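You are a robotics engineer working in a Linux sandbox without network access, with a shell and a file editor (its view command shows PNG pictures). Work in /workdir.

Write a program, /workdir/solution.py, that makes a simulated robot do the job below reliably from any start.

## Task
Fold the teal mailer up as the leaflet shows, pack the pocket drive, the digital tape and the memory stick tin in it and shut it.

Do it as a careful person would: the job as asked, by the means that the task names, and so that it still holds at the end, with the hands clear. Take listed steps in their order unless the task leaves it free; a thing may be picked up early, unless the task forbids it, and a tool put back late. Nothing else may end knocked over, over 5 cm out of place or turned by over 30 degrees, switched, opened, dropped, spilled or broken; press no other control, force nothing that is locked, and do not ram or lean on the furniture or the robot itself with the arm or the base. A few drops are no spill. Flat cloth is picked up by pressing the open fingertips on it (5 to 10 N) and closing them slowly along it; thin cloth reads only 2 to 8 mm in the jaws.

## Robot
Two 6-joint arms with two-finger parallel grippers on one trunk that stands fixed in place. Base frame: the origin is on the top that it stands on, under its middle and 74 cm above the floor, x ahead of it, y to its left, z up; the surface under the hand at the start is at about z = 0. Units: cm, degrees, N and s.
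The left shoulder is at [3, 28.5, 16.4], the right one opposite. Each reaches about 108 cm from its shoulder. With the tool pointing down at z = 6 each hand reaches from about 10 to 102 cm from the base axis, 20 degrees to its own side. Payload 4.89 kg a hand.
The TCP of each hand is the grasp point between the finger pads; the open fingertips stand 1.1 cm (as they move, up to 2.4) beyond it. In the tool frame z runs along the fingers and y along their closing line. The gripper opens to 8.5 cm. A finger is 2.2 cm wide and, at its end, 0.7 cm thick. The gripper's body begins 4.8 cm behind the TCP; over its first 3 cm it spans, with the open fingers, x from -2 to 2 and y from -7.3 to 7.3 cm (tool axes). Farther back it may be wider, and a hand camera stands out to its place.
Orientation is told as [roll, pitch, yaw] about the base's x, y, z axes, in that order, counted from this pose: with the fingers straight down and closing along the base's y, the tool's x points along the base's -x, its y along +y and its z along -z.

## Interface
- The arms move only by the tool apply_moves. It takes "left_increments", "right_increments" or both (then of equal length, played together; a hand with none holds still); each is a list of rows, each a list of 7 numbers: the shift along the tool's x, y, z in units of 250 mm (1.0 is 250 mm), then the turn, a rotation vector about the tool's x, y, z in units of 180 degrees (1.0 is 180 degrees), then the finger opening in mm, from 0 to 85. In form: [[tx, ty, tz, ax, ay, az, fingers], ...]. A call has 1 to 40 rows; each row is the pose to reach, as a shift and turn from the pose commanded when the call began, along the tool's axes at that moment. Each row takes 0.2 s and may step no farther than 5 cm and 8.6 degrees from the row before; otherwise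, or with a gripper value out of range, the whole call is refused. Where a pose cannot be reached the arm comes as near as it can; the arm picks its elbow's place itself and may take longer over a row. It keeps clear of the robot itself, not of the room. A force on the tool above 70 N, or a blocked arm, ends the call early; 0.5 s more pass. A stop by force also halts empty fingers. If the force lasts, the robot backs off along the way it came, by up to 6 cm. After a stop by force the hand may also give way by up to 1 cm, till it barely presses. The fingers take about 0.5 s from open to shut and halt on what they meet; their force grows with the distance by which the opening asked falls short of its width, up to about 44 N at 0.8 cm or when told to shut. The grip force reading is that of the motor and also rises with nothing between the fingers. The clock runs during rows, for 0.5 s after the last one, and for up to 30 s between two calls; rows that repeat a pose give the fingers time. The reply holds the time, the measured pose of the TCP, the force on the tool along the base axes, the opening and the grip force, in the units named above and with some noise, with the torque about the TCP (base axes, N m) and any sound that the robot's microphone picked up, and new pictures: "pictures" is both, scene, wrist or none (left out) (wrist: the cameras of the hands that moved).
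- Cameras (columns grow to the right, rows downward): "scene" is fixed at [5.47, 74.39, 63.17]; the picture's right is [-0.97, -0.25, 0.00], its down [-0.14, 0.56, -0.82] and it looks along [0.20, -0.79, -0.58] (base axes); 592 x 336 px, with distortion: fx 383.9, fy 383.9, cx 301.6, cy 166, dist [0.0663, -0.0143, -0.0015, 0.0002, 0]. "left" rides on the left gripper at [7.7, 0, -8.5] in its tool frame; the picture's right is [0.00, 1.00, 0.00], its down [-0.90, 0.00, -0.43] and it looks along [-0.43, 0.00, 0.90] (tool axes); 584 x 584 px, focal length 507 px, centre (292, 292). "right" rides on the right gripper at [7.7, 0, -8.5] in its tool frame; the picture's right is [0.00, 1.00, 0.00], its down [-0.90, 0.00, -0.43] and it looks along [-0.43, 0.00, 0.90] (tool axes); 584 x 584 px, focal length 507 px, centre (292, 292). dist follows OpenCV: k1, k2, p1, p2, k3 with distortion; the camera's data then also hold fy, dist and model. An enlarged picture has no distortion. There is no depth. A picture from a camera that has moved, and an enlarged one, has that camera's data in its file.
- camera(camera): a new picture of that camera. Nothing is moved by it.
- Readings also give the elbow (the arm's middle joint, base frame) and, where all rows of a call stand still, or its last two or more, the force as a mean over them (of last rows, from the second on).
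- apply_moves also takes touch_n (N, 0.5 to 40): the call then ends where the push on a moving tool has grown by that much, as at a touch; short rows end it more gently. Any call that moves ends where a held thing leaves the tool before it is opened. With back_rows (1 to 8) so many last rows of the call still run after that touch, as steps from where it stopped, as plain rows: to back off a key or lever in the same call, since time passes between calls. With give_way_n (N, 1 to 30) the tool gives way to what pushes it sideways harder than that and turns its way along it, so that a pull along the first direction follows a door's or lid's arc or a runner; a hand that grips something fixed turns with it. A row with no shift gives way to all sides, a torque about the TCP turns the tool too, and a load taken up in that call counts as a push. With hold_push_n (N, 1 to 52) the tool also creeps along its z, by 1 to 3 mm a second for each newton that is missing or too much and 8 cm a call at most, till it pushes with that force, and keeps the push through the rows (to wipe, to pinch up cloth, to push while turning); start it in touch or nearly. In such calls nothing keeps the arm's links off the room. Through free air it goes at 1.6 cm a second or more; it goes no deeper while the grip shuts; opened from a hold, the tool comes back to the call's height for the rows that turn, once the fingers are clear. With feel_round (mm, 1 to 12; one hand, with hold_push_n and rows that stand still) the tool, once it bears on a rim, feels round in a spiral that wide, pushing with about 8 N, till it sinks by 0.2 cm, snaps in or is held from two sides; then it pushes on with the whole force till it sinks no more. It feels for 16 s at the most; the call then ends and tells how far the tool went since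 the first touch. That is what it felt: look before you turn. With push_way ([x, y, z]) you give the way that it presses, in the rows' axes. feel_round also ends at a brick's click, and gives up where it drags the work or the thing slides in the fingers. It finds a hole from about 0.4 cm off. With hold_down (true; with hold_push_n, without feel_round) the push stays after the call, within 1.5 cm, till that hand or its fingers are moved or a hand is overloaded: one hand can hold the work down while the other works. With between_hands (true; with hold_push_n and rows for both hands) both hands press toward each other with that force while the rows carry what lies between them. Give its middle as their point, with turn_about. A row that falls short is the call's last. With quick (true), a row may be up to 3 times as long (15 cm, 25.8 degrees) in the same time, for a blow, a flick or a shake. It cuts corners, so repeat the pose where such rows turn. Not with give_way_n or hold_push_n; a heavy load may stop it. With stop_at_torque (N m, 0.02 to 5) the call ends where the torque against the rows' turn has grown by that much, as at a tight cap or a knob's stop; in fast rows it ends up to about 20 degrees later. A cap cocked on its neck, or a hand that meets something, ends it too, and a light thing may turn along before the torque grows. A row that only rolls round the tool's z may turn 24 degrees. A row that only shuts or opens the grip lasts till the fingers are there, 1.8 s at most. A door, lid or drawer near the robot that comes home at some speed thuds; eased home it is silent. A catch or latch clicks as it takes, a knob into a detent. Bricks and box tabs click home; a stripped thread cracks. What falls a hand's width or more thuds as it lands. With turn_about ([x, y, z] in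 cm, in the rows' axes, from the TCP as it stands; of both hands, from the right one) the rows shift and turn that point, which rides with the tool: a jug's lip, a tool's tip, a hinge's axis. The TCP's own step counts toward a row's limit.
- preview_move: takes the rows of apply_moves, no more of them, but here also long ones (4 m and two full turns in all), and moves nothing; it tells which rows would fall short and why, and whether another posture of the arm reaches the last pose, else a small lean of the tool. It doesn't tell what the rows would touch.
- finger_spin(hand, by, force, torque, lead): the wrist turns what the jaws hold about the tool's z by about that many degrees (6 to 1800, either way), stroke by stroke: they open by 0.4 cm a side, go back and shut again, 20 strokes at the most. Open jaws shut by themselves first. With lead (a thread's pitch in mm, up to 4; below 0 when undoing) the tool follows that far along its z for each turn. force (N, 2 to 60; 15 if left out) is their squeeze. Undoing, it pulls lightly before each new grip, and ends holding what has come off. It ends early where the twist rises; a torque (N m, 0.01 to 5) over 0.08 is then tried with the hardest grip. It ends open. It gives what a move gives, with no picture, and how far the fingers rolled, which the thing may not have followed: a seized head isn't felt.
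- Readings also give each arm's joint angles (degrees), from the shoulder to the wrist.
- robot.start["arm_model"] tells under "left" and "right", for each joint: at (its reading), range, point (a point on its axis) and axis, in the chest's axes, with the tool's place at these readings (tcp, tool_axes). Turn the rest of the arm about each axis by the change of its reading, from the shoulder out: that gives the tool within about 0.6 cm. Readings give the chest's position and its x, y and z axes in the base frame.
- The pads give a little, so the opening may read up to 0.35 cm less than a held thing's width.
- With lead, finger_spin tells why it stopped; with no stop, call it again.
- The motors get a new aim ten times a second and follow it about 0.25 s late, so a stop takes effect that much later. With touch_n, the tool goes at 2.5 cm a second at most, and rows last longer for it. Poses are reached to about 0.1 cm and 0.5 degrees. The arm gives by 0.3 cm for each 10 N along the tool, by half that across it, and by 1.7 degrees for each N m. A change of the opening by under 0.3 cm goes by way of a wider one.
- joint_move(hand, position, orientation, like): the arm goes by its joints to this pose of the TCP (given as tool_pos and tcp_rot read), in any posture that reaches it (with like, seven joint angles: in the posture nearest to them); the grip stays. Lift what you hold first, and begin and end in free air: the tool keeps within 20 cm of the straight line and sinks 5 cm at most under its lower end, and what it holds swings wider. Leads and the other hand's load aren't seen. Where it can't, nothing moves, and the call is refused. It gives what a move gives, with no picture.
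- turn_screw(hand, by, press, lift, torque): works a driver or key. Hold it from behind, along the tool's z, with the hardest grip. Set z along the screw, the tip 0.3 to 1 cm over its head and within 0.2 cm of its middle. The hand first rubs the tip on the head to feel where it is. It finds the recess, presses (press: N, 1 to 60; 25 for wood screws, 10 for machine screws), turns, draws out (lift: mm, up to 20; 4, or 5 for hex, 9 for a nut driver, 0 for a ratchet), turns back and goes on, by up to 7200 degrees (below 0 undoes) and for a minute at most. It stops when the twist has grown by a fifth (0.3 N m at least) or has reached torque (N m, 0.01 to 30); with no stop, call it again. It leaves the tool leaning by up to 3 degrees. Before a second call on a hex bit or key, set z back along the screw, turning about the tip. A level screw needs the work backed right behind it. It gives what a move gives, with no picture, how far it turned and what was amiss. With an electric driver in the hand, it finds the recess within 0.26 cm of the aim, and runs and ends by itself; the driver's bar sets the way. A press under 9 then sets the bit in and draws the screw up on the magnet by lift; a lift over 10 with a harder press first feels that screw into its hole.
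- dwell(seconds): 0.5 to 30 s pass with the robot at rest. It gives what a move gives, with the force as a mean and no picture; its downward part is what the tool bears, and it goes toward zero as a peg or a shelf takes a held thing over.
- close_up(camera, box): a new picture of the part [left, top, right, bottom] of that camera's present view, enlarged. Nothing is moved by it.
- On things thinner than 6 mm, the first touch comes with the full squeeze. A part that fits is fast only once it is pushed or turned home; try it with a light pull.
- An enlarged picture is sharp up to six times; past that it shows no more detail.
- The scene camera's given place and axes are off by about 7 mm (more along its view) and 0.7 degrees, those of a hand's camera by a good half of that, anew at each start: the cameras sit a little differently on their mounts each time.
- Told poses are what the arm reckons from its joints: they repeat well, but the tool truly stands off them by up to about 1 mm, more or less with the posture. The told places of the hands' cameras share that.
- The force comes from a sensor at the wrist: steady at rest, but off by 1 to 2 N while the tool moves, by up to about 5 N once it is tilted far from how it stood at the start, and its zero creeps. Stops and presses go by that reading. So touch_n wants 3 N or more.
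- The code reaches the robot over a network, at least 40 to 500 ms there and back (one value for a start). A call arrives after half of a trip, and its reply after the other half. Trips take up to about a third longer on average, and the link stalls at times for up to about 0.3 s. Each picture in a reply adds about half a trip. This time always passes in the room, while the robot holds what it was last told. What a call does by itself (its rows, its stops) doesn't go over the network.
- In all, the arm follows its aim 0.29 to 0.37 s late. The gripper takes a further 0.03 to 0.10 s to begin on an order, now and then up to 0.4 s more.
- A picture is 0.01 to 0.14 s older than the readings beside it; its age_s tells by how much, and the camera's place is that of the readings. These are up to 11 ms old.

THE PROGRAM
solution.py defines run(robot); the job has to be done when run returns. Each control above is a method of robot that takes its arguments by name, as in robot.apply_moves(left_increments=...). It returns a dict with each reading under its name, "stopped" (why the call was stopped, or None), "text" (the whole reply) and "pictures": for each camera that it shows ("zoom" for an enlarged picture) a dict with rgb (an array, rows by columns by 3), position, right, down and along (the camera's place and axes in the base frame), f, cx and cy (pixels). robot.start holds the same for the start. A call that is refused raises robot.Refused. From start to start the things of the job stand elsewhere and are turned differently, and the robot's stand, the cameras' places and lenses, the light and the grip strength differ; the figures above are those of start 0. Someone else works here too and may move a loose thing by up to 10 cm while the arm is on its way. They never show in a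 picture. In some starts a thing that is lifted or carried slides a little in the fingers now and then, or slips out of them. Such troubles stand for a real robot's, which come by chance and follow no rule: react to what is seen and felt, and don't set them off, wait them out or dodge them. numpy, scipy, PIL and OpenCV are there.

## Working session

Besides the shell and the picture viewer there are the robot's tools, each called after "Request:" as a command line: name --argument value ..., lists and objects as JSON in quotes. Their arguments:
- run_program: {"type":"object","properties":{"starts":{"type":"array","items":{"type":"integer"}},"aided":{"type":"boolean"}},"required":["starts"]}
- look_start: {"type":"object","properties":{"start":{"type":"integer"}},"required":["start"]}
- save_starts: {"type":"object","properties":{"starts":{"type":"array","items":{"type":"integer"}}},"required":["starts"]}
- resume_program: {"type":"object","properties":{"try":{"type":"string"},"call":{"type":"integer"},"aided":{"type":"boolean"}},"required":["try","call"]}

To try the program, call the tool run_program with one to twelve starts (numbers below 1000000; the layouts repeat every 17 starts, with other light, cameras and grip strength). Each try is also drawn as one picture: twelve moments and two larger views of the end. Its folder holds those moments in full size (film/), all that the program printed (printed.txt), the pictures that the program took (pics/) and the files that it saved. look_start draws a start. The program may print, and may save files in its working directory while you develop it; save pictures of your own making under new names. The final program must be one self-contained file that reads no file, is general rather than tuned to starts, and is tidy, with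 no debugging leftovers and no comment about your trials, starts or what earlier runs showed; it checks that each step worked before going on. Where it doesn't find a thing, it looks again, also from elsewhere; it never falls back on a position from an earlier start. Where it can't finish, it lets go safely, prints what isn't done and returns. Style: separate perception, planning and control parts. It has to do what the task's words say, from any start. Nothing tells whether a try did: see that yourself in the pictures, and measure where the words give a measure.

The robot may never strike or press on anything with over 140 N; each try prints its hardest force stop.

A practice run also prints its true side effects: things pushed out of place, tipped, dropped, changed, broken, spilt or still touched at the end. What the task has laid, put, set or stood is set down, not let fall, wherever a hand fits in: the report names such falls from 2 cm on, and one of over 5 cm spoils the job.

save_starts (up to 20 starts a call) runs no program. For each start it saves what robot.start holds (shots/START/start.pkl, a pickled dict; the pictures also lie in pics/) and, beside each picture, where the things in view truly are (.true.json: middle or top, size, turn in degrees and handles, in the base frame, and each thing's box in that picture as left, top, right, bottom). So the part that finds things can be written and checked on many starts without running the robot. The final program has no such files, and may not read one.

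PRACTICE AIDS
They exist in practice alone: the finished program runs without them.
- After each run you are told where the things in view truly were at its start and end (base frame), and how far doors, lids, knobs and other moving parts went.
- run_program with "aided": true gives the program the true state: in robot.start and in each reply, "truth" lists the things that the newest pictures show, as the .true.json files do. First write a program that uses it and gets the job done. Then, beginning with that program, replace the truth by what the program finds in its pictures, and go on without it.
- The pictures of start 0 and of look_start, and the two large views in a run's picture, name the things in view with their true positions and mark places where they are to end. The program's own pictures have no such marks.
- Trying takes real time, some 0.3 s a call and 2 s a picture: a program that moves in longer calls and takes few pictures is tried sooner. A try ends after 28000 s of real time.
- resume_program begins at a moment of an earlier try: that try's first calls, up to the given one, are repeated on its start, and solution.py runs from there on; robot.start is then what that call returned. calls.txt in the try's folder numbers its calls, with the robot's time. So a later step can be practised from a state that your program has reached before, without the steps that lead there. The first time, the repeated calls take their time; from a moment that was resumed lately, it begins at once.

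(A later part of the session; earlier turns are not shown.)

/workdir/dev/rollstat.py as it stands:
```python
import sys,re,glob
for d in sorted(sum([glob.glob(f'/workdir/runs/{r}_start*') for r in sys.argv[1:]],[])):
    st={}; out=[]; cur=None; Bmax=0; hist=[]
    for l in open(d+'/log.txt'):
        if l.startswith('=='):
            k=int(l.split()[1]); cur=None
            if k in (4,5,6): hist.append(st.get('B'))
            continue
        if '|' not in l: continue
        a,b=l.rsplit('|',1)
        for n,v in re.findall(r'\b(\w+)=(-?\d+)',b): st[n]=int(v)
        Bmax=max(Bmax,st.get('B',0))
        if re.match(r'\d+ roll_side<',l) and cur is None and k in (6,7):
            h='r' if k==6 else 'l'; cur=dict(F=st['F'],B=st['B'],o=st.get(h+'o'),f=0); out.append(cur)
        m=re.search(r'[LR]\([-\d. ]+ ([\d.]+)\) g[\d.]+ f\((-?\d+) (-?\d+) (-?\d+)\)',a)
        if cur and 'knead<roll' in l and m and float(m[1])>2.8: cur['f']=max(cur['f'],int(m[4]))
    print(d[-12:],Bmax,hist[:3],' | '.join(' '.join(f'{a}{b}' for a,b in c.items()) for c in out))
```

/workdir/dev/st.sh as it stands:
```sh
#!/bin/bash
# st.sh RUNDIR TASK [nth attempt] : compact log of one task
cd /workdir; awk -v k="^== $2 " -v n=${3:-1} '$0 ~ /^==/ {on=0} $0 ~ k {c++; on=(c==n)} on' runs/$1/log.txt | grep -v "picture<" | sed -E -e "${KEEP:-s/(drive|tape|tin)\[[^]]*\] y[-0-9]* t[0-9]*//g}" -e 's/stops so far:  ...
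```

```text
truly, at the start (base frame, cm): teal mailer middle [17.7, 6.3, 0.2], turned 133.0 degrees; pocket drive middle [53.3, -15.2, 1.3], turned 125.0 degrees; teal mailer inside top [17.4, 6.0, 0.3], turned 133.0 degrees; digital tape middle [46.3, -20.2, 1.3], turned 125.0 degrees; memory stick tin middle [39.5, -25.0, 1.4], turned 125.0 degrees; outgoing tray middle [46.3, -20.2, 0.5], turned 125.0 degrees; teal mailer left front ear middle [33.0, 3.8, 0.2], turned to -0.0 degrees (shut 90.0, open 0.0); orange t-shirt middle [30.7, -48.3, 3.9], its own corners (two of the hem, then the upper outer ends) [[24.8, -42.5, 0.7], [31.8, -46.2, 0.6], [25.5, -56.7, 0.6], [30.8, -38.7, 0.8]], the middle of its top edge [34.3, -58.2, 0.7], 17% lying open; shirt basket middle [29.4, -48.4, 3.0], turned 140.0 degrees; teal mailer left inner wall middle [32.0, -9.2, 0.2], turned to 0.0 degrees (shut 90.0, open 0.0); teal mailer left wall top middle [29.4, -6.4, 0.2], turned to 0.0 degrees (shut 90.0, open 0.0); teal mailer left outer wall middle [26.8, -3.5, 0.2], turned to 0.0 degrees (shut 90.0, open 0.0); teal mailer front wall middle [24.8, 12.9, 0.2], turned to 0.0 degrees (shut 90.0, open 0.0)
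truly, at the end (base frame, cm): teal mailer left wall top middle [31.2, 16.8, 7.3], turned to 88.7 degrees (shut 90.0, open 0.0); teal mailer right wall top middle [31.0, -2.2, 7.3], turned to 86.0 degrees (shut 90.0, open 0.0); teal mailer left lid wing middle [31.3, 15.8, 4.4], turned to 93.0 degrees (shut 90.0, open 0.0); teal mailer right lid wing middle [31.1, -1.2, 4.4], turned to 94.4 degrees (shut 90.0, open 0.0); teal mailer left outer wall middle [31.2, 17.1, 3.7], turned to 89.6 degrees (shut 90.0, open 0.0); teal mailer right outer wall middle [31.0, -2.6, 3.7], turned to 89.6 degrees (shut 90.0, open 0.0); teal mailer left inner wall middle [31.2, 16.4, 3.8], turned to 90.7 degrees (shut 90.0, open 0.0); teal mailer right inner wall middle [31.0, -1.9, 3.8], turned to 93.4 degrees (shut 90.0, open 0.0); teal mailer lid middle [31.2, 7.3, 7.1], turned to 90.5 degrees (shut 90.0, open 0.0)
truly, parts that move: teal mailer left front ear turns from 90 (shut) to 0 (open) degrees: -0 at the start, -51.6 to 145.8 on the way, 89.5 at the end; teal mailer left inner wall turns from 90 (shut) to 0 (open) degrees: 0 at the start, -0.3 to 135.1 on the way, 90.7 at the end; teal mailer left wall top turns from 90 (shut) to 0 (open) degrees: 0 at the start, -0.7 to 92.5 on the way, 88.7 at the end; teal mailer left outer wall turns from 90 (shut) to 0 (open) degrees: 0 at the start, -0.1 to 90.4 on the way, 89.6 at the end; teal mailer front wall turns from 90 (shut) to 0 (open) degrees: 0 at the start, 0 to 154.8 on the way, 89.2 at the end; teal mailer left back ear turns from 90 (shut) to 0 (open) degrees: 0 at the start, -39.4 to 143.6 on the way, 89.5 at the end; teal mailer right front ear turns from 90 (shut) to 0 (open) degrees: -0 at the start, -51.6 to 150.8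 on the way, 89.5 at the end; teal mailer left lid wing turns from 90 (shut) to 0 (open) degrees: 0 at the start, 0 to 161.4 on the way, 93 at the end
Trying to pack the digital tape: it slipped out of the fingers.
The mailer is packed and shut.

start 69: the program ran to its end; ended at 243 s after 95 calls; force stops 0; side effects: none; picture: runs/045_start69/film.png
truly, at the start (base frame, cm): teal mailer middle [16.7, -6.2, 0.2], turned -73.0 degrees; pocket drive middle [8.7, 28.1, 1.3], turned -89.0 degrees; teal mailer inside top [17.1, -6.1, 0.3], turned -73.0 degrees; digital tape middle [17.3, 28.2, 1.3], turned -89.0 degrees; memory stick tin middle [25.7, 28.4, 1.4], turned -89.0 degrees; teal mailer tuck flap middle [44.0, 2.0, 0.2], turned to -0.0 degrees (shut 90.0, open 0.0); teal mailer lid middle [35.2, -0.7, 0.2], turned to -0.0 degrees (shut 90.0, open 0.0); teal mailer left lid wing middle [32.0, 10.2, 0.2], turned to 0.0 degrees (shut 90.0, open 0.0); teal mailer back wall middle [26.1, -3.4, 0.2], turned to -0.0 degrees (shut 90.0, open 0.0); teal mailer left back ear middle [22.4, 8.3, 0.2], turned to 0.0 degrees (shut 90.0, open 0.0); teal mailer right lid wing middle [38.5, -11.5, 0.2], turned to 0.0 degrees (shut 90.0, open 0.0); orange t-shirt middle [48.0, 38.9, 4.0], its own corners (two of the hem, then the upper outer ends) [[47.6, 30.8, 0.7], [45.7, 38.4, 0.6], [57.8, 40.5, 0.6], [40.7, 32.8, 0.8]], the middle of its top edge [53.3, 48.1, 0.7], 17% lying open; leaflet middle [62.0, -9.8, 13.3], turned -92.0 degrees; teal mailer right back ear middle [29.4, -15.2, 0.2], turned to 0.0 degrees (shut 90.0, open 0.0); shirt basket middle [49.0, 38.0, 3.0], turned -90.0 degrees; teal mailer left outer wall middle [12.9,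 6.6, 0.2], turned to 0.0 degrees (shut 90.0, open 0.0)
truly, at the end (base frame, cm): teal mailer middle [18.7, -17.5, 0.2], turned -80.0 degrees; pocket drive middle [8.7, 28.1, 1.3], turned -89.0 degrees; teal mailer inside top [19.1, -17.4, 0.3], turned -80.0 degrees; digital tape middle [17.3, 28.2, 1.3], turned -89.0 degrees; memory stick tin middle [25.7, 28.4, 1.4], turned -89.0 degrees; teal mailer front wall middle [12.4, -18.7, 3.7], turned to 86.7 degrees (shut 90.0, open 0.0); teal mailer left front ear middle [9.6, -6.8, 3.5], turned to -12.3 degrees (shut 90.0, open 0.0); teal mailer left outer wall middle [16.2, -4.3, 0.2], turned to 0.0 degrees (shut 90.0, open 0.0); teal mailer right front ear middle [14.1, -30.8, 3.5], turned to -12.3 degrees (shut 90.0, open 0.0); teal mailer left wall top middle [15.5, -0.5, 0.2], turned to 0.0 degrees (shut 90.0, open 0.0); teal mailer left inner wall middle [14.8, 3.2, 0.2], turned to 0.0 degrees (shut 90.0, open 0.0); teal mailer back wall middle [28.2, -15.7, 0.2], turned to -0.0 degrees (shut 90.0, open 0.0); teal mailer left back ear middle [25.8, -3.7, 0.2], turned to 0.5 degrees (shut 90.0, open 0.0); teal mailer right outer wall middle [21.1, -30.7, 0.2], turned to 0.0 degrees (shut 90.0, open 0.0); teal mailer right wall top middle [21.8, -34.5, 0.2], turned to 0.0 degrees (shut 90.0, open 0.0); teal mailer right back ear middle [30.3, -27.8, 0.2], turned to 0.3 degrees (shut 90.0, open 0.0)
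truly, parts that move: teal mailer tuck flap turns from 90 (shut) to 0 (open) degrees: -0 at the start, -0 to 0.3 on the way, 0.3 at the end; teal mailer lid turns from 90 (shut) to 0 (open) degrees: -0 at the start, -0 to 0.1 on the way, 0 at the end; teal mailer left lid wing turns from 90 (shut) to 0 (open) degrees: 0 at the start, 0 to 0.4 on the way, 0.3 at the end; teal mailer back wall turns from 90 (shut) to 0 (open) degrees: -0 at the start, -0 to 0.2 on the way, -0 at the end; teal mailer left back ear turns from 90 (shut) to 0 (open) degrees: 0 at the start, 0 to 0.5 on the way, 0.5 at the end; teal mailer right lid wing turns from 90 (shut) to 0 (open) degrees: 0 at the start, 0 to 0.5 on the way, 0.4 at the end; teal mailer right back ear turns from 90 (shut) to 0 (open) degrees: 0 at the start, 0 to 0.3 on the way, 0.3 at the end; teal mailer left outer wall turns from 90 (shut) to 0 (open) degrees: 0 at the start, 0 to 0.6 on the way, 0 at the end
Trying to fold the lid up: a hand could not get where it had to go.
Trying to fold the lid up: a hand could not get where it had to go.
Trying to fold the lid up: a hand could not get where it had to go.
Trying to fold the lid up: a hand could not get where it had to go.
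Not done: fold the lid up, fold the back wall, fold the left ears, fold the right ears, fold the right side wall, fold the left side wall, pack the pocket drive, pack the digital tape, pack the memory stick tin, fold the left wing, fold the right wing, fold the tuck flap, fold the lid.

start 71: the program ran to its end; ended at 858 s after 321 calls; force stops 0; side effects: none; picture: runs/045_start71/film.png
truly, at the start (base frame, cm): teal mailer middle [15.0, -7.1, 0.2], turned -110.0 degrees; pocket drive middle [8.1, 26.2, 1.3], turned -89.0 degrees; teal mailer inside top [15.4, -7.2, 0.3], turned -110.0 degrees; digital tape middle [16.7, 26.3, 1.3], turned -89.0 degrees; memory stick tin middle [25.1, 26.4, 1.4], turned -89.0 degrees; orange t-shirt middle [48.0, 38.9, 4.0], its own corners (two of the hem, then the upper outer ends) [[47.6, 30.8, 0.7], [45.7, 38.4, 0.6], [57.8, 40.5, 0.6], [40.7, 32.8, 0.8]], the middle of its top edge [53.3, 48.1, 0.7], 17% lying open; leaflet middle [62.2, -11.3, 13.3], turned -89.0 degrees; shirt basket middle [49.0, 38.0, 3.0], turned -90.0 degrees; teal mailer left lid wing middle [37.0, -3.1, 0.2], turned to 0.0 degrees (shut 90.0, open 0.0); teal mailer left back ear middle [28.2, 1.1, 0.2], turned to 0.0 degrees (shut 90.0, open 0.0); teal mailer tuck flap middle [41.7, -16.9, 0.2], turned to -0.0 degrees (shut 90.0, open 0.0); teal mailer lid middle [33.1, -13.7, 0.2], turned to -0.0 degrees (shut 90.0, open 0.0); teal mailer back wall middle [24.2, -10.4, 0.2], turned to -0.0 degrees (shut 90.0, open 0.0); teal mailer left inner wall middle [22.3, 12.7, 0.2], turned to 0.0 degrees (shut 90.0, open 0.0); teal mailer left wall top middle [21.0, 9.1, 0.2], turned to 0.0 degrees (shut 90.0, open 0.0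); teal mailer left outer wall middle [19.7, 5.5, 0.2], turned to 0.0 degrees (shut 90.0, open 0.0)
truly, at the end (base frame, cm): teal mailer right wall top middle [26.5, -21.6, 7.3], turned to 86.6 degrees (shut 90.0, open 0.0); teal mailer left wall top middle [26.7, -2.6, 7.3], turned to 87.9 degrees (shut 90.0, open 0.0); teal mailer lid middle [26.6, -12.1, 7.1], turned to 90.8 degrees (shut 90.0, open 0.0); teal mailer right lid wing middle [26.6, -20.6, 4.4], turned to 93.8 degrees (shut 90.0, open 0.0); teal mailer right outer wall middle [26.5, -21.9, 3.7], turned to 89.6 degrees (shut 90.0, open 0.0); teal mailer right inner wall middle [26.5, -21.2, 3.8], turned to 92.8 degrees (shut 90.0, open 0.0); teal mailer left lid wing middle [26.8, -3.5, 4.4], turned to 93.4 degrees (shut 90.0, open 0.0); teal mailer left outer wall middle [26.7, -2.2, 3.7], turned to 89.6 degrees (shut 90.0, open 0.0); teal mailer left inner wall middle [26.7, -2.9, 3.8], turned to 91.6 degrees (shut 90.0, open 0.0); teal mailer back wall middle [32.7, -12.2, 3.7], turned to 91.1 degrees (shut 90.0, open 0.0); teal mailer tuck flap middle [20.7, -12.0, 3.6], turned to 88.8 degrees (shut 90.0, open 0.0); teal mailer front wall middle [20.4, -12.0, 3.7], turned to 89.2 degrees (shut 90.0, open 0.0)
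truly, parts that move: teal mailer left lid wing turns from 90 (shut) to 0 (open) degrees: 0 at the start, 0 to 161.8 on the way, 93.4 at the end; teal mailer left back ear turns from 90 (shut) to 0 (open) degrees: 0 at the start, -51.9 to 146.1 on the way, 89.5 at the end; teal mailer tuck flap turns from 90 (shut) to 0 (open) degrees: -0 at the start, -0 to 114.5 on the way, 88.8 at the end; teal mailer lid turns from 90 (shut) to 0 (open) degrees: -0 at the start, -3.7 to 90.8 on the way, 90.8 at the end; teal mailer back wall turns from 90 (shut) to 0 (open) degrees: -0 at the start, -0 to 154.7 on the way, 91.1 at the end; teal mailer left inner wall turns from 90 (shut) to 0 (open) degrees: 0 at the start, -0.3 to 135 on the way, 91.6 at the end; teal mailer left wall top turns from 90 (shut) to 0 (open) degrees: 0 at the start, -0.9 to 91.8 on the way, 87.9 at the end; teal mailer left outer wall turns from 90 (shut) to 0 (open) degrees: 0 at the start, 0 to 90.4 on the way, 89.6 at the end
The mailer is packed and shut.

start 72: the program ran to its end; ended at 816 s after 310 calls; force stops 0; side effects: none; picture: runs/045_start72/film.png
truly, at the start (base frame, cm): teal mailer middle [18.9, -13.9, 0.2], turned -73.0 degrees; teal mailer inside top [19.3, -13.8, 0.3], turned -73.0 degrees; digital tape middle [18.0, 25.1, 1.3], turned -83.0 degrees; memory stick tin middle [26.4, 26.1, 1.4], turned -83.0 degrees; leaflet middle [61.8, -11.2, 13.3], turned -91.0 degrees; teal mailer tuck flap middle [46.1, -5.7, 0.2], turned to -0.0 degrees (shut 90.0, open 0.0); orange t-shirt middle [48.0, 38.9, 4.0], its own corners (two of the hem, then the upper outer ends) [[47.6, 30.8, 0.7], [45.7, 38.4, 0.6], [57.8, 40.5, 0.6], [40.7, 32.8, 0.8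]], the middle of its top edge [53.3, 48.1, 0.7], 17% lying open; shirt basket middle [49.0, 38.0, 3.0], turned -90.0 degrees; teal mailer lid middle [37.3, -8.3, 0.2], turned to -0.0 degrees (shut 90.0, open 0.0); teal mailer left lid wing middle [34.1, 2.6, 0.2], turned to 0.0 degrees (shut 90.0, open 0.0); teal mailer right lid wing middle [40.7, -19.2, 0.2], turned to 0.0 degrees (shut 90.0, open 0.0); teal mailer back wall middle [28.2, -11.1, 0.2], turned to -0.0 degrees (shut 90.0, open 0.0); teal mailer left back ear middle [24.5, 0.6, 0.2], turned to 0.0 degrees (shut 90.0, open 0.0); teal mailer right back ear middle [31.6, -22.9, 0.2], turned to 0.0 degrees (shut 90.0, open 0.0)
truly, at the end (base frame, cm): teal mailer right wall top middle [26.3, -21.6, 7.3], turned to 87.6 degrees (shut 90.0, open 0.0); teal mailer left wall top middle [26.2, -2.6, 7.3], turned to 88.1 degrees (shut 90.0, open 0.0); teal mailer lid middle [26.3, -12.1, 7.0], turned to 91.0 degrees (shut 90.0, open 0.0); teal mailer right lid wing middle [26.4, -20.6, 4.4], turned to 94.5 degrees (shut 90.0, open 0.0); teal mailer right outer wall middle [26.3, -22.0, 3.7], turned to 89.6 degrees (shut 90.0, open 0.0); teal mailer right inner wall middle [26.3, -21.2, 3.8], turned to 91.8 degrees (shut 90.0, open 0.0); teal mailer left lid wing middle [26.3, -3.4, 4.4], turned to 89.9 degrees (shut 90.0, open 0.0); teal mailer left outer wall middle [26.2, -2.3, 3.7], turned to 89.6 degrees (shut 90.0, open 0.0); teal mailer left inner wall middle [26.2, -3.0, 3.8], turned to 91.3 degrees (shut 90.0, open 0.0); teal mailer back wall middle [32.3, -12.1, 3.7], turned to 91.1 degrees (shut 90.0, open 0.0); teal mailer front wall middle [20.0, -12.1, 3.7], turned to 89.2 degrees (shut 90.0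, open 0.0); teal mailer tuck flap middle [20.3, -12.1, 3.6], turned to 88.6 degrees (shut 90.0, open 0.0)
truly, parts that move: teal mailer tuck flap turns from 90 (shut) to 0 (open) degrees: -0 at the start, -0 to 116 on the way, 88.6 at the end; teal mailer lid turns from 90 (shut) to 0 (open) degrees: -0 at the start, -3.5 to 91 on the way, 91 at the end; teal mailer left lid wing turns from 90 (shut) to 0 (open) degrees: 0 at the start, 0 to 156 on the way, 89.9 at the end; teal mailer right lid wing turns from 90 (shut) to 0 (open) degrees: 0 at the start, 0 to 163.6 on the way, 94.5 at the end; teal mailer back wall turns from 90 (shut) to 0 (open) degrees: -0 at the start, -0 to 151.8 on the way, 91.1 at the end; teal mailer left back ear turns from 90 (shut) to 0 (open) degrees: 0 at the start, -41.4 to 141.4 on the way, 89.5 at the end; teal mailer right back ear turns from 90 (shut) to 0 (open) degrees: 0 at the start, -41.4 to 144.2 on the way, 89.5 at the end; teal mailer right outer wall turns from 90 (shut) to 0 (open) degrees: 0 at the start, -0.1 to 90.4 on the way, 89.6 at the end
The mailer is packed and shut.

start 75: the program ran to its end; ended at 837 s after 312 calls; force stops 0; side effects: none; picture: runs/045_start75/film.png
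truly, at the start (base frame, cm): teal mailer middle [19.6, -12.7, 0.2], turned -78.0 degrees; pocket drive middle [7.8, 25.3, 1.3], turned -84.0 degrees; teal mailer inside top [20.0, -12.6, 0.3], turned -78.0 degrees; digital tape middle [16.4, 26.2, 1.3], turned -84.0 degrees; memory stick tin middle [24.7, 27.0, 1.4], turned -84.0 degrees; leaflet middle [62.0, -7.1, 13.3], turned -89.0 degrees; orange t-shirt middle [48.0, 38.9, 4.0], its own corners (two of the hem, then the upper outer ends) [[47.6, 30.8, 0.7], [45.7, 38.4, 0.6], [57.8, 40.5, 0.6], [40.7, 32.8, 0.8]], the middle of its top edge [53.3, 48.1, 0.7], 17% lying open; shirt basket middle [49.0, 38.0, 3.0], turned -90.0 degrees; teal mailer tuck flap middle [47.3, -6.5, 0.2], turned to -0.0 degrees (shut 90.0, open 0.0); teal mailer lid middle [38.4, -8.5, 0.2], turned to -0.0 degrees (shut 90.0, open 0.0); teal mailer right lid wing middle [40.8, -19.6, 0.2], turned to 0.0 degrees (shut 90.0, open 0.0); teal mailer left lid wing middle [35.9, 2.6, 0.2], turned to 0.0 degrees (shut 90.0, open 0.0); teal mailer back wall middle [29.1, -10.6, 0.2], turned to -0.0 degrees (shut 90.0, open 0.0); teal mailer right back ear middle [31.6, -22.6, 0.2], turned to 0.0 degrees (shut 90.0, open 0.0); teal mailer left back ear middle [26.3, 1.4, 0.2], turned to 0.0 degrees (shut 90.0, open 0.0); outgoing tray middle [16.4, 26.2, 0.5], turned -84.0 degrees
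truly, at the end (base frame, cm): teal mailer middle [26.5, -12.0, 0.2], turned -90.0 degrees; teal mailer right wall top middle [26.5, -21.5, 7.3], turned to 85.6 degrees (shut 90.0, open 0.0); teal mailer left wall top middle [26.5, -2.5, 7.3], turned to 88.1 degrees (shut 90.0, open 0.0); teal mailer lid middle [26.5, -12.0, 7.1], turned to 90.4 degrees (shut 90.0, open 0.0); teal mailer right lid wing middle [26.5, -20.6, 4.4], turned to 92.9 degrees (shut 90.0, open 0.0); teal mailer right outer wall middle [26.5, -21.9, 3.7], turned to 89.6 degrees (shut 90.0, open 0.0); teal mailer right inner wall middle [26.5, -21.2, 3.8], turned to 93.8 degrees (shut 90.0, open 0.0); teal mailer left lid wing middle [26.6, -3.4, 4.4], turned to 92.3 degrees (shut 90.0, open 0.0); teal mailer left outer wall middle [26.5, -2.2, 3.7], turned to 89.6 degrees (shut 90.0, open 0.0); teal mailer left inner wall middle [26.5, -2.9, 3.8], turned to 91.3 degrees (shut 90.0, open 0.0); teal mailer tuck flap middle [20.6, -12.0, 3.7], turned to 89.3 degrees (shut 90.0, open 0.0); teal mailer back wall middle [32.6, -12.0, 3.7], turned to 91.1 degrees (shut 90.0, open 0.0); teal mailer front wall middle [20.3, -12.0, 3.7], turned to 89.2 degrees (shut 90.0, open 0.0)
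truly, parts that move: teal mailer tuck flap turns from 90 (shut) to 0 (open) degrees: -0 at the start, -0 to 111.7 on the way, 89.3 at the end; teal mailer lid turns from 90 (shut) to 0 (open) degrees: -0 at the start, -3.4 to 90.4 on the way, 90.4 at the end; teal mailer right lid wing turns from 90 (shut) to 0 (open) degrees: 0 at the start, 0 to 160.3 on the way, 92.9 at the end; teal mailer left lid wing turns from 90 (shut) to 0 (open) degrees: 0 at the start, 0 to 159.6 on the way, 92.3 at the end; teal mailer back wall turns from 90 (shut) to 0 (open) degrees: -0 at the start, -0.1 to 153.6 on the way, 91.1 at the end; teal mailer right back ear turns from 90 (shut) to 0 (open) degrees: 0 at the start, -48.1 to 143.8 on the way, 89.5 at the end; teal mailer left back ear turns from 90 (shut) to 0 (open) degrees: 0 at the start, -48.1 to 144.6 on the way, 89.5 at the end; teal mailer right outer wall turns from 90 (shut) to 0 (open) degrees: 0 at the start, -0.1 to 90.4 on the way, 89.6 at the end
The mailer is packed and shut.

start 77: the program ran to its end; ended at 918 s after 345 calls; force stops 0; side effects: none; picture: runs/045_start77/film.png
truly, at the start (base frame, cm): teal mailer middle [20.0, -6.7, 0.2], turned -96.0 degrees; teal mailer inside top [20.4, -6.7, 0.3], turned -96.0 degrees; digital tape middle [16.5, 28.4, 1.3], turned -89.0 degrees; memory stick tin middle [24.9, 28.6, 1.4], turned -89.0 degrees; teal mailer left lid wing middle [40.4, 2.5, 0.2], turned to 0.0 degrees (shut 90.0, open 0.0); leaflet middle [62.5, -9.0, 13.3], turned -90.0 degrees; teal mailer left back ear middle [30.9, 4.5, 0.2], turned to 0.0 degrees (shut 90.0, open 0.0); teal mailer tuck flap middle [48.3, -9.8, 0.2], turned to -0.0 degrees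 (shut 90.0, open 0.0); teal mailer lid middle [39.2, -8.8, 0.2], turned to -0.0 degrees (shut 90.0, open 0.0); teal mailer back wall middle [29.7, -7.7, 0.2], turned to -0.0 degrees (shut 90.0, open 0.0); teal mailer left wall top middle [21.9, 10.5, 0.2], turned to 0.0 degrees (shut 90.0, open 0.0); teal mailer left inner wall middle [22.4, 14.3, 0.2], turned to 0.0 degrees (shut 90.0, open 0.0); teal mailer left outer wall middle [21.5, 6.7, 0.2], turned to 0.0 degrees (shut 90.0, open 0.0); orange t-shirt middle [48.0, 38.9, 4.0], its own corners (two of the hem, then the upper outer ends) [[47.5, 30.8, 0.7], [45.7, 38.4, 0.6], [57.8, 40.5, 0.6], [40.7, 32.8, 0.8]], the middle of its top edge [53.3, 48.1, 0.7], 17% lying open; shirt basket middle [49.0, 38.0, 3.0], turned -90.0 degrees; teal mailer right lid wing middle [37.9, -20.1, 0.2], turned to 0.0 degrees (shut 90.0, open 0.0)
truly, at the end (base frame, cm): teal mailer right wall top middle [25.9, -21.5, 7.3], turned to 87.4 degrees (shut 90.0, open 0.0); teal mailer left wall top middle [26.1, -2.5, 7.3], turned to 87.4 degrees (shut 90.0, open 0.0); teal mailer lid middle [26.0, -12.0, 7.1], turned to 90.8 degrees (shut 90.0, open 0.0); teal mailer right lid wing middle [26.0, -20.5, 4.4], turned to 93.8 degrees (shut 90.0, open 0.0); teal mailer right outer wall middle [25.9, -21.9, 3.7], turned to 89.6 degrees (shut 90.0, open 0.0); teal mailer right inner wall middle [25.9, -21.1, 3.8], turned to 92.0 degrees (shut 90.0, open 0.0); teal mailer left lid wing middle [26.2, -3.4, 4.4], turned to 92.6 degrees (shut 90.0, open 0.0); teal mailer left outer wall middle [26.1, -2.2, 3.7], turned to 89.6 degrees (shut 90.0, open 0.0); teal mailer left inner wall middle [26.1, -2.9, 3.8], turned to 92.0 degrees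 (shut 90.0, open 0.0); teal mailer back wall middle [32.1, -12.1, 3.7], turned to 91.1 degrees (shut 90.0, open 0.0); teal mailer tuck flap middle [20.1, -11.9, 3.7], turned to 88.9 degrees (shut 90.0, open 0.0); teal mailer front wall middle [19.8, -11.9, 3.7], turned to 89.2 degrees (shut 90.0, open 0.0)
truly, parts that move: teal mailer left lid wing turns from 90 (shut) to 0 (open) degrees: 0 at the start, 0 to 160.3 on the way, 92.6 at the end; teal mailer left back ear turns from 90 (shut) to 0 (open) degrees: 0 at the start, -42.3 to 142.1 on the way, 89.5 at the end; teal mailer tuck flap turns from 90 (shut) to 0 (open) degrees: -0 at the start, -0 to 114.7 on the way, 88.9 at the end; teal mailer lid turns from 90 (shut) to 0 (open) degrees: -0 at the start, -3 to 90.8 on the way, 90.8 at the end; teal mailer back wall turns from 90 (shut) to 0 (open) degrees: -0 at the start, -0 to 152 on the way, 91.1 at the end; teal mailer left wall top turns from 90 (shut) to 0 (open) degrees: 0 at the start, -0.8 to 91.9 on the way, 87.4 at the end; teal mailer left inner wall turns from 90 (shut) to 0 (open) degrees: 0 at the start, -0.2 to 134.7 on the way, 92 at the end; teal mailer left outer wall turns from 90 (shut) to 0 (open) degrees: 0 at the start, 0 to 90.4 on the way, 89.6 at the end
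Trying to pack the memory stick tin: it is not between the fingers.
The mailer is packed and shut.

start 78: the program ran to its end; ended at 938 s after 404 calls; force stops 1, the hardest at 70 N; side effects: none; picture: runs/045_start78/film.png
truly, at the start (base frame, cm): teal mailer middle [19.5, -13.2, 0.2], turned -55.0 degrees; pocket drive middle [8.8, 25.8, 1.3], turned -91.0 degrees; teal mailer inside top [19.8, -13.0, 0.3], turned -55.0 degrees; digital tape middle [17.4, 25.7, 1.3], turned -91.0 degrees; memory stick tin middle [25.8, 25.6, 1.4], turned -91.0 degrees; leaflet middle [61.1, -14.6, 13.3], turned -93.0 degrees; orange t-shirt middle [48.0, 38.9, 4.0], its own corners (two of the hem, then the upper outer ends) [[47.6, 30.8, 0.7], [45.7, 38.4, 0.6], [57.8, 40.5, 0.6], [40.7, 32.8, 0.8]], the middle of its top edge [53.3, 48.1, 0.7], 17% lying open; teal mailer tuck flap middle [42.7, 3.2, 0.2], turned to -0.0 degrees (shut 90.0, open 0.0); shirt basket middle [49.0, 38.0, 3.0], turned -90.0 degrees; teal mailer right lid wing middle [41.8, -11.4, 0.2], turned to 0.0 degrees (shut 90.0, open 0.0); teal mailer lid middle [35.2, -2.1, 0.2], turned to -0.0 degrees (shut 90.0, open 0.0); teal mailer right back ear middle [34.4, -17.7, 0.2], turned to 0.0 degrees (shut 90.0, open 0.0); teal mailer left lid wing middle [28.7, 7.2, 0.2], turned to 0.0 degrees (shut 90.0, open 0.0); teal mailer back wall middle [27.5, -7.6, 0.2], turned to -0.0 degrees (shut 90.0, open 0.0); teal mailer left back ear middle [20.3, 2.3, 0.2], turned to 0.0 degrees (shut 90.0, open 0.0); teal mailer right outer wall middle [27.2, -24.2, 0.2], turned to 0.0 degrees (shut 90.0, open 0.0)
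truly, at the end (base frame, cm): teal mailer right wall top middle [26.2, -20.1, 7.3], turned to 85.9 degrees (shut 90.0, open 0.0); teal mailer left wall top middle [26.1, -1.1, 7.3], turned to 87.7 degrees (shut 90.0, open 0.0); teal mailer right lid wing middle [26.2, -19.2, 4.5], turned to 92.4 degrees (shut 90.0, open 0.0); teal mailer lid middle [26.1, -10.6, 7.2], turned to 89.8 degrees (shut 90.0, open 0.0); teal mailer right outer wall middle [26.2, -20.4, 3.7], turned to 89.6 degrees (shut 90.0, open 0.0); teal mailer right inner wall middle [26.2, -19.7, 3.8], turned to 93.5 degrees (shut 90.0, open 0.0); teal mailer left lid wing middle [26.1, -1.9, 4.5], turned to 89.9 degrees (shut 90.0, open 0.0); teal mailer left outer wall middle [26.1, -0.7, 3.7], turned to 89.6 degrees (shut 90.0, open 0.0); teal mailer left inner wall middle [26.1, -1.4, 3.8], turned to 91.7 degrees (shut 90.0, open 0.0); teal mailer tuck flap middle [20.2, -10.6, 3.9], turned to 89.8 degrees (shut 90.0, open 0.0); teal mailer back wall middle [32.2, -10.6, 3.7], turned to 91.1 degrees (shut 90.0, open 0.0); teal mailer front wall middle [19.9, -10.6, 3.7], turned to 89.2 degrees (shut 90.0, open 0.0)
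truly, parts that move: teal mailer tuck flap turns from 90 (shut) to 0 (open) degrees: -0 at the start, -0 to 117.7 on the way, 89.8 at the end; teal mailer right lid wing turns from 90 (shut) to 0 (open) degrees: 0 at the start, 0 to 160.8 on the way, 92.4 at the end; teal mailer lid turns from 90 (shut) to 0 (open) degrees: -0 at the start, -3.4 to 89.8 on the way, 89.8 at the end; teal mailer right back ear turns from 90 (shut) to 0 (open) degrees: 0 at the start, -46.7 to 145.1 on the way, 89.5 at the end; teal mailer left lid wing turns from 90 (shut) to 0 (open) degrees: 0 at the start, 0 to 156.7 on the way, 89.9 at the end; teal mailer back wall turns from 90 (shut) to 0 (open) degrees: -0 at the start, -0.3 to 153.2 on the way, 91.1 at the end; teal mailer left back ear turns from 90 (shut) to 0 (open) degrees: 0 at the start, -46.7 to 143.6 on the way, 89.5 at the end; teal mailer right outer wall turns from 90 (shut) to 0 (open) degrees: 0 at the start, -0.1 to 90.4 on the way, 89.6 at the end
Trying to fold the front wall: a hand met something hard.
Trying to fold the front wall: the crease "front" stands at 29 degrees.
Trying to pack the digital tape: it slipped out of the fingers.
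The mailer is packed and shut.

start 82: the program ran to its end; ended at 1095 s after 402 calls; force stops 0; side effects: none; picture: runs/045_start82/film.png
truly, at the start (base frame, cm): teal mailer middle [16.9, -8.0, 0.2], turned -102.0 degrees; pocket drive middle [9.9, 25.3, 1.3], turned -93.0 degrees; teal mailer inside top [17.3, -8.1, 0.3], turned -102.0 degrees; digital tape middle [18.5, 24.9, 1.3], turned -93.0 degrees; memory stick tin middle [26.9, 24.5, 1.4], turned -93.0 degrees; teal mailer left lid wing middle [38.1, -0.8, 0.2], turned to 0.0 degrees (shut 90.0, open 0.0); leaflet middle [61.7, -14.9, 13.3], turned -92.0 degrees; orange t-shirt middle [48.0, 38.9, 4.0], its own corners (two of the hem, then the upper outer ends) [[47.6, 30.8, 0.7], [45.7, 38.4, 0.6], [57.8, 40.5, 0.6], [40.7, 32.8, 0.8]], the middle of its top edge [53.3, 48.1, 0.7], 17% lying open; teal mailer tuck flap middle [44.7, -13.8, 0.2], turned to -0.0 degrees (shut 90.0, open 0.0); shirt basket middle [49.0, 38.0, 3.0], turned -90.0 degrees; teal mailer left back ear middle [28.8, 2.1, 0.2], turned to 0.0 degrees (shut 90.0, open 0.0); teal mailer lid middle [35.7, -11.9, 0.2], turned to -0.0 degrees (shut 90.0, open 0.0); teal mailer back wall middle [26.4, -10.0, 0.2], turned to -0.0 degrees (shut 90.0, open 0.0); teal mailer left wall top middle [20.4, 8.9, 0.2], turned to 0.0 degrees (shut 90.0, open 0.0); teal mailer left outer wall middle [19.6, 5.1, 0.2], turned to 0.0 degrees (shut 90.0, open 0.0); teal mailer left inner wall middle [21.2, 12.7, 0.2], turned to 0.0 degrees (shut 90.0, open 0.0)
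truly, at the end (base frame, cm): teal mailer left wall top middle [28.6, 3.2, 7.3], turned to 86.8 degrees (shut 90.0, open 0.0); teal mailer right wall top middle [30.1, -15.7, 7.3], turned to 87.5 degrees (shut 90.0, open 0.0); teal mailer left lid wing middle [28.7, 2.3, 4.4], turned to 93.7 degrees (shut 90.0, open 0.0); teal mailer right lid wing middle [30.1, -14.7, 4.4], turned to 95.5 degrees (shut 90.0, open 0.0); teal mailer left outer wall middle [28.6, 3.6, 3.7], turned to 89.6 degrees (shut 90.0, open 0.0); teal mailer right outer wall middle [30.1, -16.1, 3.7], turned to 89.6 degrees (shut 90.0, open 0.0); teal mailer left inner wall middle [28.6, 2.9, 3.8], turned to 92.6 degrees (shut 90.0, open 0.0); teal mailer right inner wall middle [30.1, -15.4, 3.8], turned to 91.9 degrees (shut 90.0, open 0.0); teal mailer lid middle [29.4, -6.2, 7.1], turned to 90.4 degrees (shut 90.0, open 0.0)
truly, parts that move: teal mailer left lid wing turns from 90 (shut) to 0 (open) degrees: 0 at the start, 0 to 161.9 on the way, 93.7 at the end; teal mailer tuck flap turns from 90 (shut) to 0 (open) degrees: -0 at the start, -0 to 115 on the way, 89.3 at the end; teal mailer left back ear turns from 90 (shut) to 0 (open) degrees: 0 at the start, -44.2 to 145.8 on the way, 89.5 at the end; teal mailer lid turns from 90 (shut) to 0 (open) degrees: -0 at the start, -3.8 to 90.4 on the way, 90.4 at the end; teal mailer back wall turns from 90 (shut) to 0 (open) degrees: -0 at the start, -0.2 to 152.5 on the way, 91.1 at the end; teal mailer left wall top turns from 90 (shut) to 0 (open) degrees: 0 at the start, -0.8 to 91.5 on the way, 86.8 at the end; teal mailer left outer wall turns from 90 (shut) to 0 (open) degrees: 0 at the start, 0 to 90.4 on the way, 89.6 at the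 end; teal mailer left inner wall turns from 90 (shut) to 0 (open) degrees: 0 at the start, -0.2 to 134.3 on the way, 92.6 at the end
The mailer is packed and shut.

start 84: the program ran to its end; ended at 809 s after 321 calls; force stops 0; side effects: none; picture: runs/045_start84/film.png
truly, at the start (base frame, cm): teal mailer middle [16.2, -11.6, 0.2], turned -100.0 degrees; pocket drive middle [8.8, 27.8, 1.3], turned -90.0 degrees; teal mailer inside top [16.6, -11.7, 0.3], turned -100.0 degrees; digital tape middle [17.4, 27.8, 1.3], turned -90.0 degrees; memory stick tin middle [25.8, 27.8, 1.4], turned -90.0 degrees; leaflet middle [61.9, -10.8, 13.3], turned -88.0 degrees; teal mailer left lid wing middle [37.2, -3.7, 0.2], turned to 0.0 degrees (shut 90.0, open 0.0); orange t-shirt middle [48.0, 38.9, 4.0], its own corners (two of the hem, then the upper outer ends) [[47.6, 30.8, 0.7], [45.7, 38.4, 0.6], [57.8, 40.5, 0.6], [40.7, 32.8, 0.8]], the middle of its top edge [53.3, 48.1, 0.7], 17% lying open; shirt basket middle [49.0, 38.0, 3.0], turned -90.0 degrees; teal mailer tuck flap middle [44.2, -16.4, 0.2], turned to -0.0 degrees (shut 90.0, open 0.0); teal mailer left back ear middle [27.8, -1.1, 0.2], turned to 0.0 degrees (shut 90.0, open 0.0); teal mailer lid middle [35.2, -14.9, 0.2], turned to -0.0 degrees (shut 90.0, open 0.0); teal mailer back wall middle [25.8, -13.2, 0.2], turned to -0.0 degrees (shut 90.0, open 0.0); teal mailer left wall top middle [19.2, 5.4, 0.2], turned to 0.0 degrees (shut 90.0, open 0.0); teal mailer left inner wall middle [19.8, 9.2, 0.2], turned to 0.0 degrees (shut 90.0, open 0.0); teal mailer left outer wall middle [18.5, 1.6, 0.2], turned to 0.0 degrees (shut 90.0, open 0.0)
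truly, at the end (base frame, cm): teal mailer right wall top middle [26.4, -20.0, 7.3], turned to 86.1 degrees (shut 90.0, open 0.0); teal mailer left wall top middle [26.6, -1.0, 7.3], turned to 89.2 degrees (shut 90.0, open 0.0); teal mailer right lid wing middle [26.4, -19.0, 4.5], turned to 94.3 degrees (shut 90.0, open 0.0); teal mailer lid middle [26.5, -10.5, 7.1], turned to 90.2 degrees (shut 90.0, open 0.0); teal mailer right outer wall middle [26.4, -20.4, 3.7], turned to 89.6 degrees (shut 90.0, open 0.0); teal mailer right inner wall middle [26.4, -19.6, 3.8], turned to 93.3 degrees (shut 90.0, open 0.0); teal mailer left lid wing middle [26.6, -1.9, 4.5], turned to 92.2 degrees (shut 90.0, open 0.0); teal mailer left outer wall middle [26.6, -0.6, 3.7], turned to 89.6 degrees (shut 90.0, open 0.0); teal mailer left inner wall middle [26.6, -1.4, 3.8], turned to 90.2 degrees (shut 90.0, open 0.0); teal mailer back wall middle [32.6, -10.6, 3.7], turned to 91.1 degrees (shut 90.0, open 0.0); teal mailer tuck flap middle [20.6, -10.4, 3.8], turned to 89.5 degrees (shut 90.0, open 0.0); teal mailer front wall middle [20.3, -10.4, 3.7], turned to 89.2 degrees (shut 90.0, open 0.0)
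truly, parts that move: teal mailer left lid wing turns from 90 (shut) to 0 (open) degrees: 0 at the start, 0 to 160.2 on the way, 92.2 at the end; teal mailer tuck flap turns from 90 (shut) to 0 (open) degrees: -0 at the start, -0 to 115.4 on the way, 89.5 at the end; teal mailer left back ear turns from 90 (shut) to 0 (open) degrees: 0 at the start, -41.6 to 143.7 on the way, 89.5 at the end; teal mailer lid turns from 90 (shut) to 0 (open) degrees: -0 at the start, -3.6 to 90.2 on the way, 90.2 at the end; teal mailer back wall turns from 90 (shut) to 0 (open) degrees: -0 at the start, -0 to 151.9 on the way, 91.1 at the end; teal mailer left wall top turns from 90 (shut) to 0 (open) degrees: 0 at the start, -0.8 to 92 on the way, 89.2 at the end; teal mailer left inner wall turns from 90 (shut) to 0 (open) degrees: 0 at the start, -0.3 to 136.1 on the way, 90.2 at the end; teal mailer left outer wall turns from 90 (shut) to 0 (open) degrees: 0 at the start, 0 to 90.4 on the way, 89.6 at the end
The mailer is packed and shut.
```

```bash
cd /workdir; cp -r src dev/src_045; W=230 dev/st.sh 045_start69 2 | head -12; W=230 dev/st.sh 045_start69 2 2| head -6; echo; W=170 dev/st.sh 045_start78 1 | tail -28 | head -18; python dev/rollstat.py 045
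```

```text
== 2 fold the lid up call 54 t 167.1
 PLAN lid up left (22.0 -12.0 -54) 2.3s
55 travel L(-2.1 -6.9 8.93) g4.60 | 
57 take_handle L(-2.1 -6.9 7.93) g4.60 left hand out of reach, approached as far as the arm can: row 1 (row 1: the arm would meet the other arm; shor | 
 PRINT Trying to fold the lid up: a hand could not get where it had to go.
58 knead L(-2.1 -6.9 7.93) g2.80 | 
59 knead L(-2.2 -6.9 8.94) g6.00 | 
60 knead L(-2.2 -6.9 8.94) g6.00 | 
61 knead L(-2.2 -6.8 10.74) g6.00 | 
62 knead L(-5.1 -9.9 11.75) g6.00 | 
63 travel L(-27.8 12.2 42.03) g8.52 R(11.6 5.4 42.03) g8.52 f(1 0 0) | 
 LOOK (18.6 -17.4 -79) err (-0.12 -0.11) 0.5 ag 0.98 F=88 lfe=-13 rfe=-13 0.2s
== 2 fold the lid up call 65 t 187.8
 PLAN lid up left (22.0 -12.0 -54) 1.9s
66 travel L(-2.0 -7.0 9.03) g4.60 | 
68 take_handle L(-2.0 -7.0 7.96) g4.60 left hand out of reach, approached as far as the arm can: row 1 (row 1: the arm would meet the other arm; shor | 
 PRINT Trying to fold the lid up: a hand could not get where it had to go.
69 knead L(-2.0 -7.0 7.97) g2.80 | 

== 1 fold the front wall call 12 t 23.1
 PLAN front wall None (17.5 -16.5 -78) 12.2s
13 travel L(-7.5 18.2 0.67) f(0 -1 0) R(5.5 10.7 0.70) | 
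14 drag_blank L(-5.2 18.3 0.45) f(-2 -1 6) R(6.1 8.7 0.43) f(-3 5 10) | M[17.1, -15.1] y-66
15 drag_blank L(-5.2 18.4 7.95) f(1 0 -1) R(6.2 8.5 7.86) f(0 1 0) | M[17.0, -15.1] y-66
16 travel L(-21.2 19.4 41.95) g8.53 f(1 -1 0) R(15.5 3.0 41.97) g8.53 | 
 LOOK (17.1 -15.2 -65) err (0.14 0.01) 0.6 ag 1.00 0.9s
19 travel L(-9.5 18.5 0.61) f(1 -1 0) R(4.9 13.7 0.72) f(0 1 0) | 
20 drag_blank L(-8.5 19.0 0.48) f(1 0 1) R(5.2 13.4 0.44) f(0 -1 2) STOP16 force on the | M[17.2, -16.4] y-69
 PRINT Trying to fold the front wall: a hand met something hard.
21 knead R(5.2 13.5 0.44) | 
22 knead R(5.2 13.4 5.94) f(0 0 -1) | 
23 knead R(5.2 13.4 5.93) f(0 0 -1) | 
24 knead R(5.2 13.4 10.67) f(0 1 0) | 
25 knead R(8.0 16.6 11.67) f(0 0 1) | 
26 knead L(-8.5 19.0 0.50) f(1 0 0) | 
27 knead L(-8.5 19.0 6.00) f(1 -1 -1) | 
28 knead L(-8.5 19.0 5.98) f(1 0 -1) | 
045_start183 151 [88, 81, 87] F90 B85 o88 f4 | F90 B85 o90 f10
/045_start68 151 [88, 82, 88] F90 B85 o90 f6 | F90 B85 o90 f7
/045_start69 0 [] 
/045_start70 152 [89, 83, 89] F90 B86 o88 f11 | F90 B86 o90 f9
/045_start71 155 [90, 82, 90] F90 B85 o89 f11 | F90 B85 o90 f11
/045_start72 152 [88, 83, 88] F90 B85 o90 f11 | F90 B85 o90 f8
/045_start74 152 [88, 83, 88] F90 B84 o88 f8 | F90 B84 o90 f4
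/045_start75 154 [90, 83, 89] F90 B86 o90 f6 | F90 B86 o90 f4
/045_start77 152 [88, 83, 90] F90 B85 o90 f9 | F90 B85 o90 f8
/045_start78 153 [89, 83, 88] F88 B85 o90 f8 | F88 B85 o90 f10
/045_start82 152 [89, 81, 89] F90 B85 o90 f6 | F90 B85 o90 f9
/045_start84 152 [88, 82, 88] F90 B85 o88 f4 | F90 B85 o90 f9
```

```bash
cd /workdir && grep -h "passed its" runs/045_start78/log.txt | cut -c1-260; W=170 dev/st.sh 045_start78 1 2 | grep -v "^[0-9]* travel L(-[0-9.]* [-0-9.]* 4[12]" | tail -22; grep -l "mailer has moved" runs/*/printed.txt
```

```text
20 drag_blank<drag 58.4 L(-8.5 19.0 0.48) g0.00 f(1 0 1) R(5.2 13.4 0.44) g0.00 f(0 -1 2) stops so far: 1, the hardest at 70 N stopped in row 16 (left hand): the force on the tool passed its limit at 70 N (the readings are from after the | M[17.2, -16.4, 0.2] 
 PLAN front wall None (17.5 -16.5 -78) 9.3s
34 travel L(-8.4 18.2 0.67) f(0 0 -1) R(6.1 13.6 0.65) f(0 1 0) | 
35 drag_blank L(-7.2 19.7 0.44) f(-3 -3 9) R(6.4 13.2 0.41) f(-6 2 13) | M[17.7, -18.1] y-78
36 drag_blank L(-7.1 19.7 8.03) f(0 0 -1) R(6.6 13.0 7.98) f(0 0 -1) | 
 LOOK (17.7 -18.1 -78) err (0.01 0.01) -0.3 ag 1.00 0.9s
 ROOM ['right', -6, -1] 0.5
40 travel L(-6.1 8.9 8.91) f(1 0 0) | 
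42 press_on L(-6.1 8.9 0.60) f(-1 0 0) | 
43 press_down L(-6.1 8.9 0.32) f(-8 -4 32) | 
45 travel lf(-8 -5 31) R(-6.0 -15.2 5.01) f(-1 0 0) | 
46 lift_edge lf(-7 -4 31) R(-5.9 -15.1 0.30) | 
47 feel lf(-8 -4 31) R(-6.0 -15.1 0.00) f(-1 -1 1) STOP7 force on the | 
48 feel lf(-7 -4 31) R(-6.0 -14.2 0.02) f(0 -1 0) STOP14 force on the | 
49 lift_edge lf(-4 10 30) R(-6.0 -9.3 6.65) | M[18.2, -18.1] y-79 F=7
50 lift_edge lf(3 15 28) R(-5.9 -12.2 5.50) f(-2 -31 -2) | M[19.7, -18.1, 0.7] y-81 t5 F=41 B=5 rfe=-22
51 raise_front_wall lf(0 9 31) R(-6.0 -4.0 2.27) | M[19.4, -17.9] y-82 F=15 B=0 rfe=-1
52 wait lf(0 8 31) | 
53 raise_front_wall lf(0 8 31) R(-5.5 -11.3 10.94) | 
54 raise_front_wall L(-6.6 7.2 8.62) f(0 0 -1) | M[19.2, -17.9] y-81
 LOOK (19.2 -17.9 -81) err (0.00 -0.04) -0.0 ag 1.00 F=29 lfe=-9 rfe=-13 0.4s
 PRINT Trying to fold the front wall: the crease "front" stands at 29 degrees.
 LOOK (19.2 -17.9 -81) err (-0.01 -0.02) -0.1 ag 1.00 F=26 lfe=-6 rfe=-5 0.4s
runs/034_start10/printed.txt
runs/035_start0/printed.txt
runs/037_start18/printed.txt
runs/037_start19/printed.txt
runs/037_start20/printed.txt
runs/037_start24/printed.txt
runs/037_start27/printed.txt
runs/040_start39/printed.txt
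runs/040_start43/printed.txt
```

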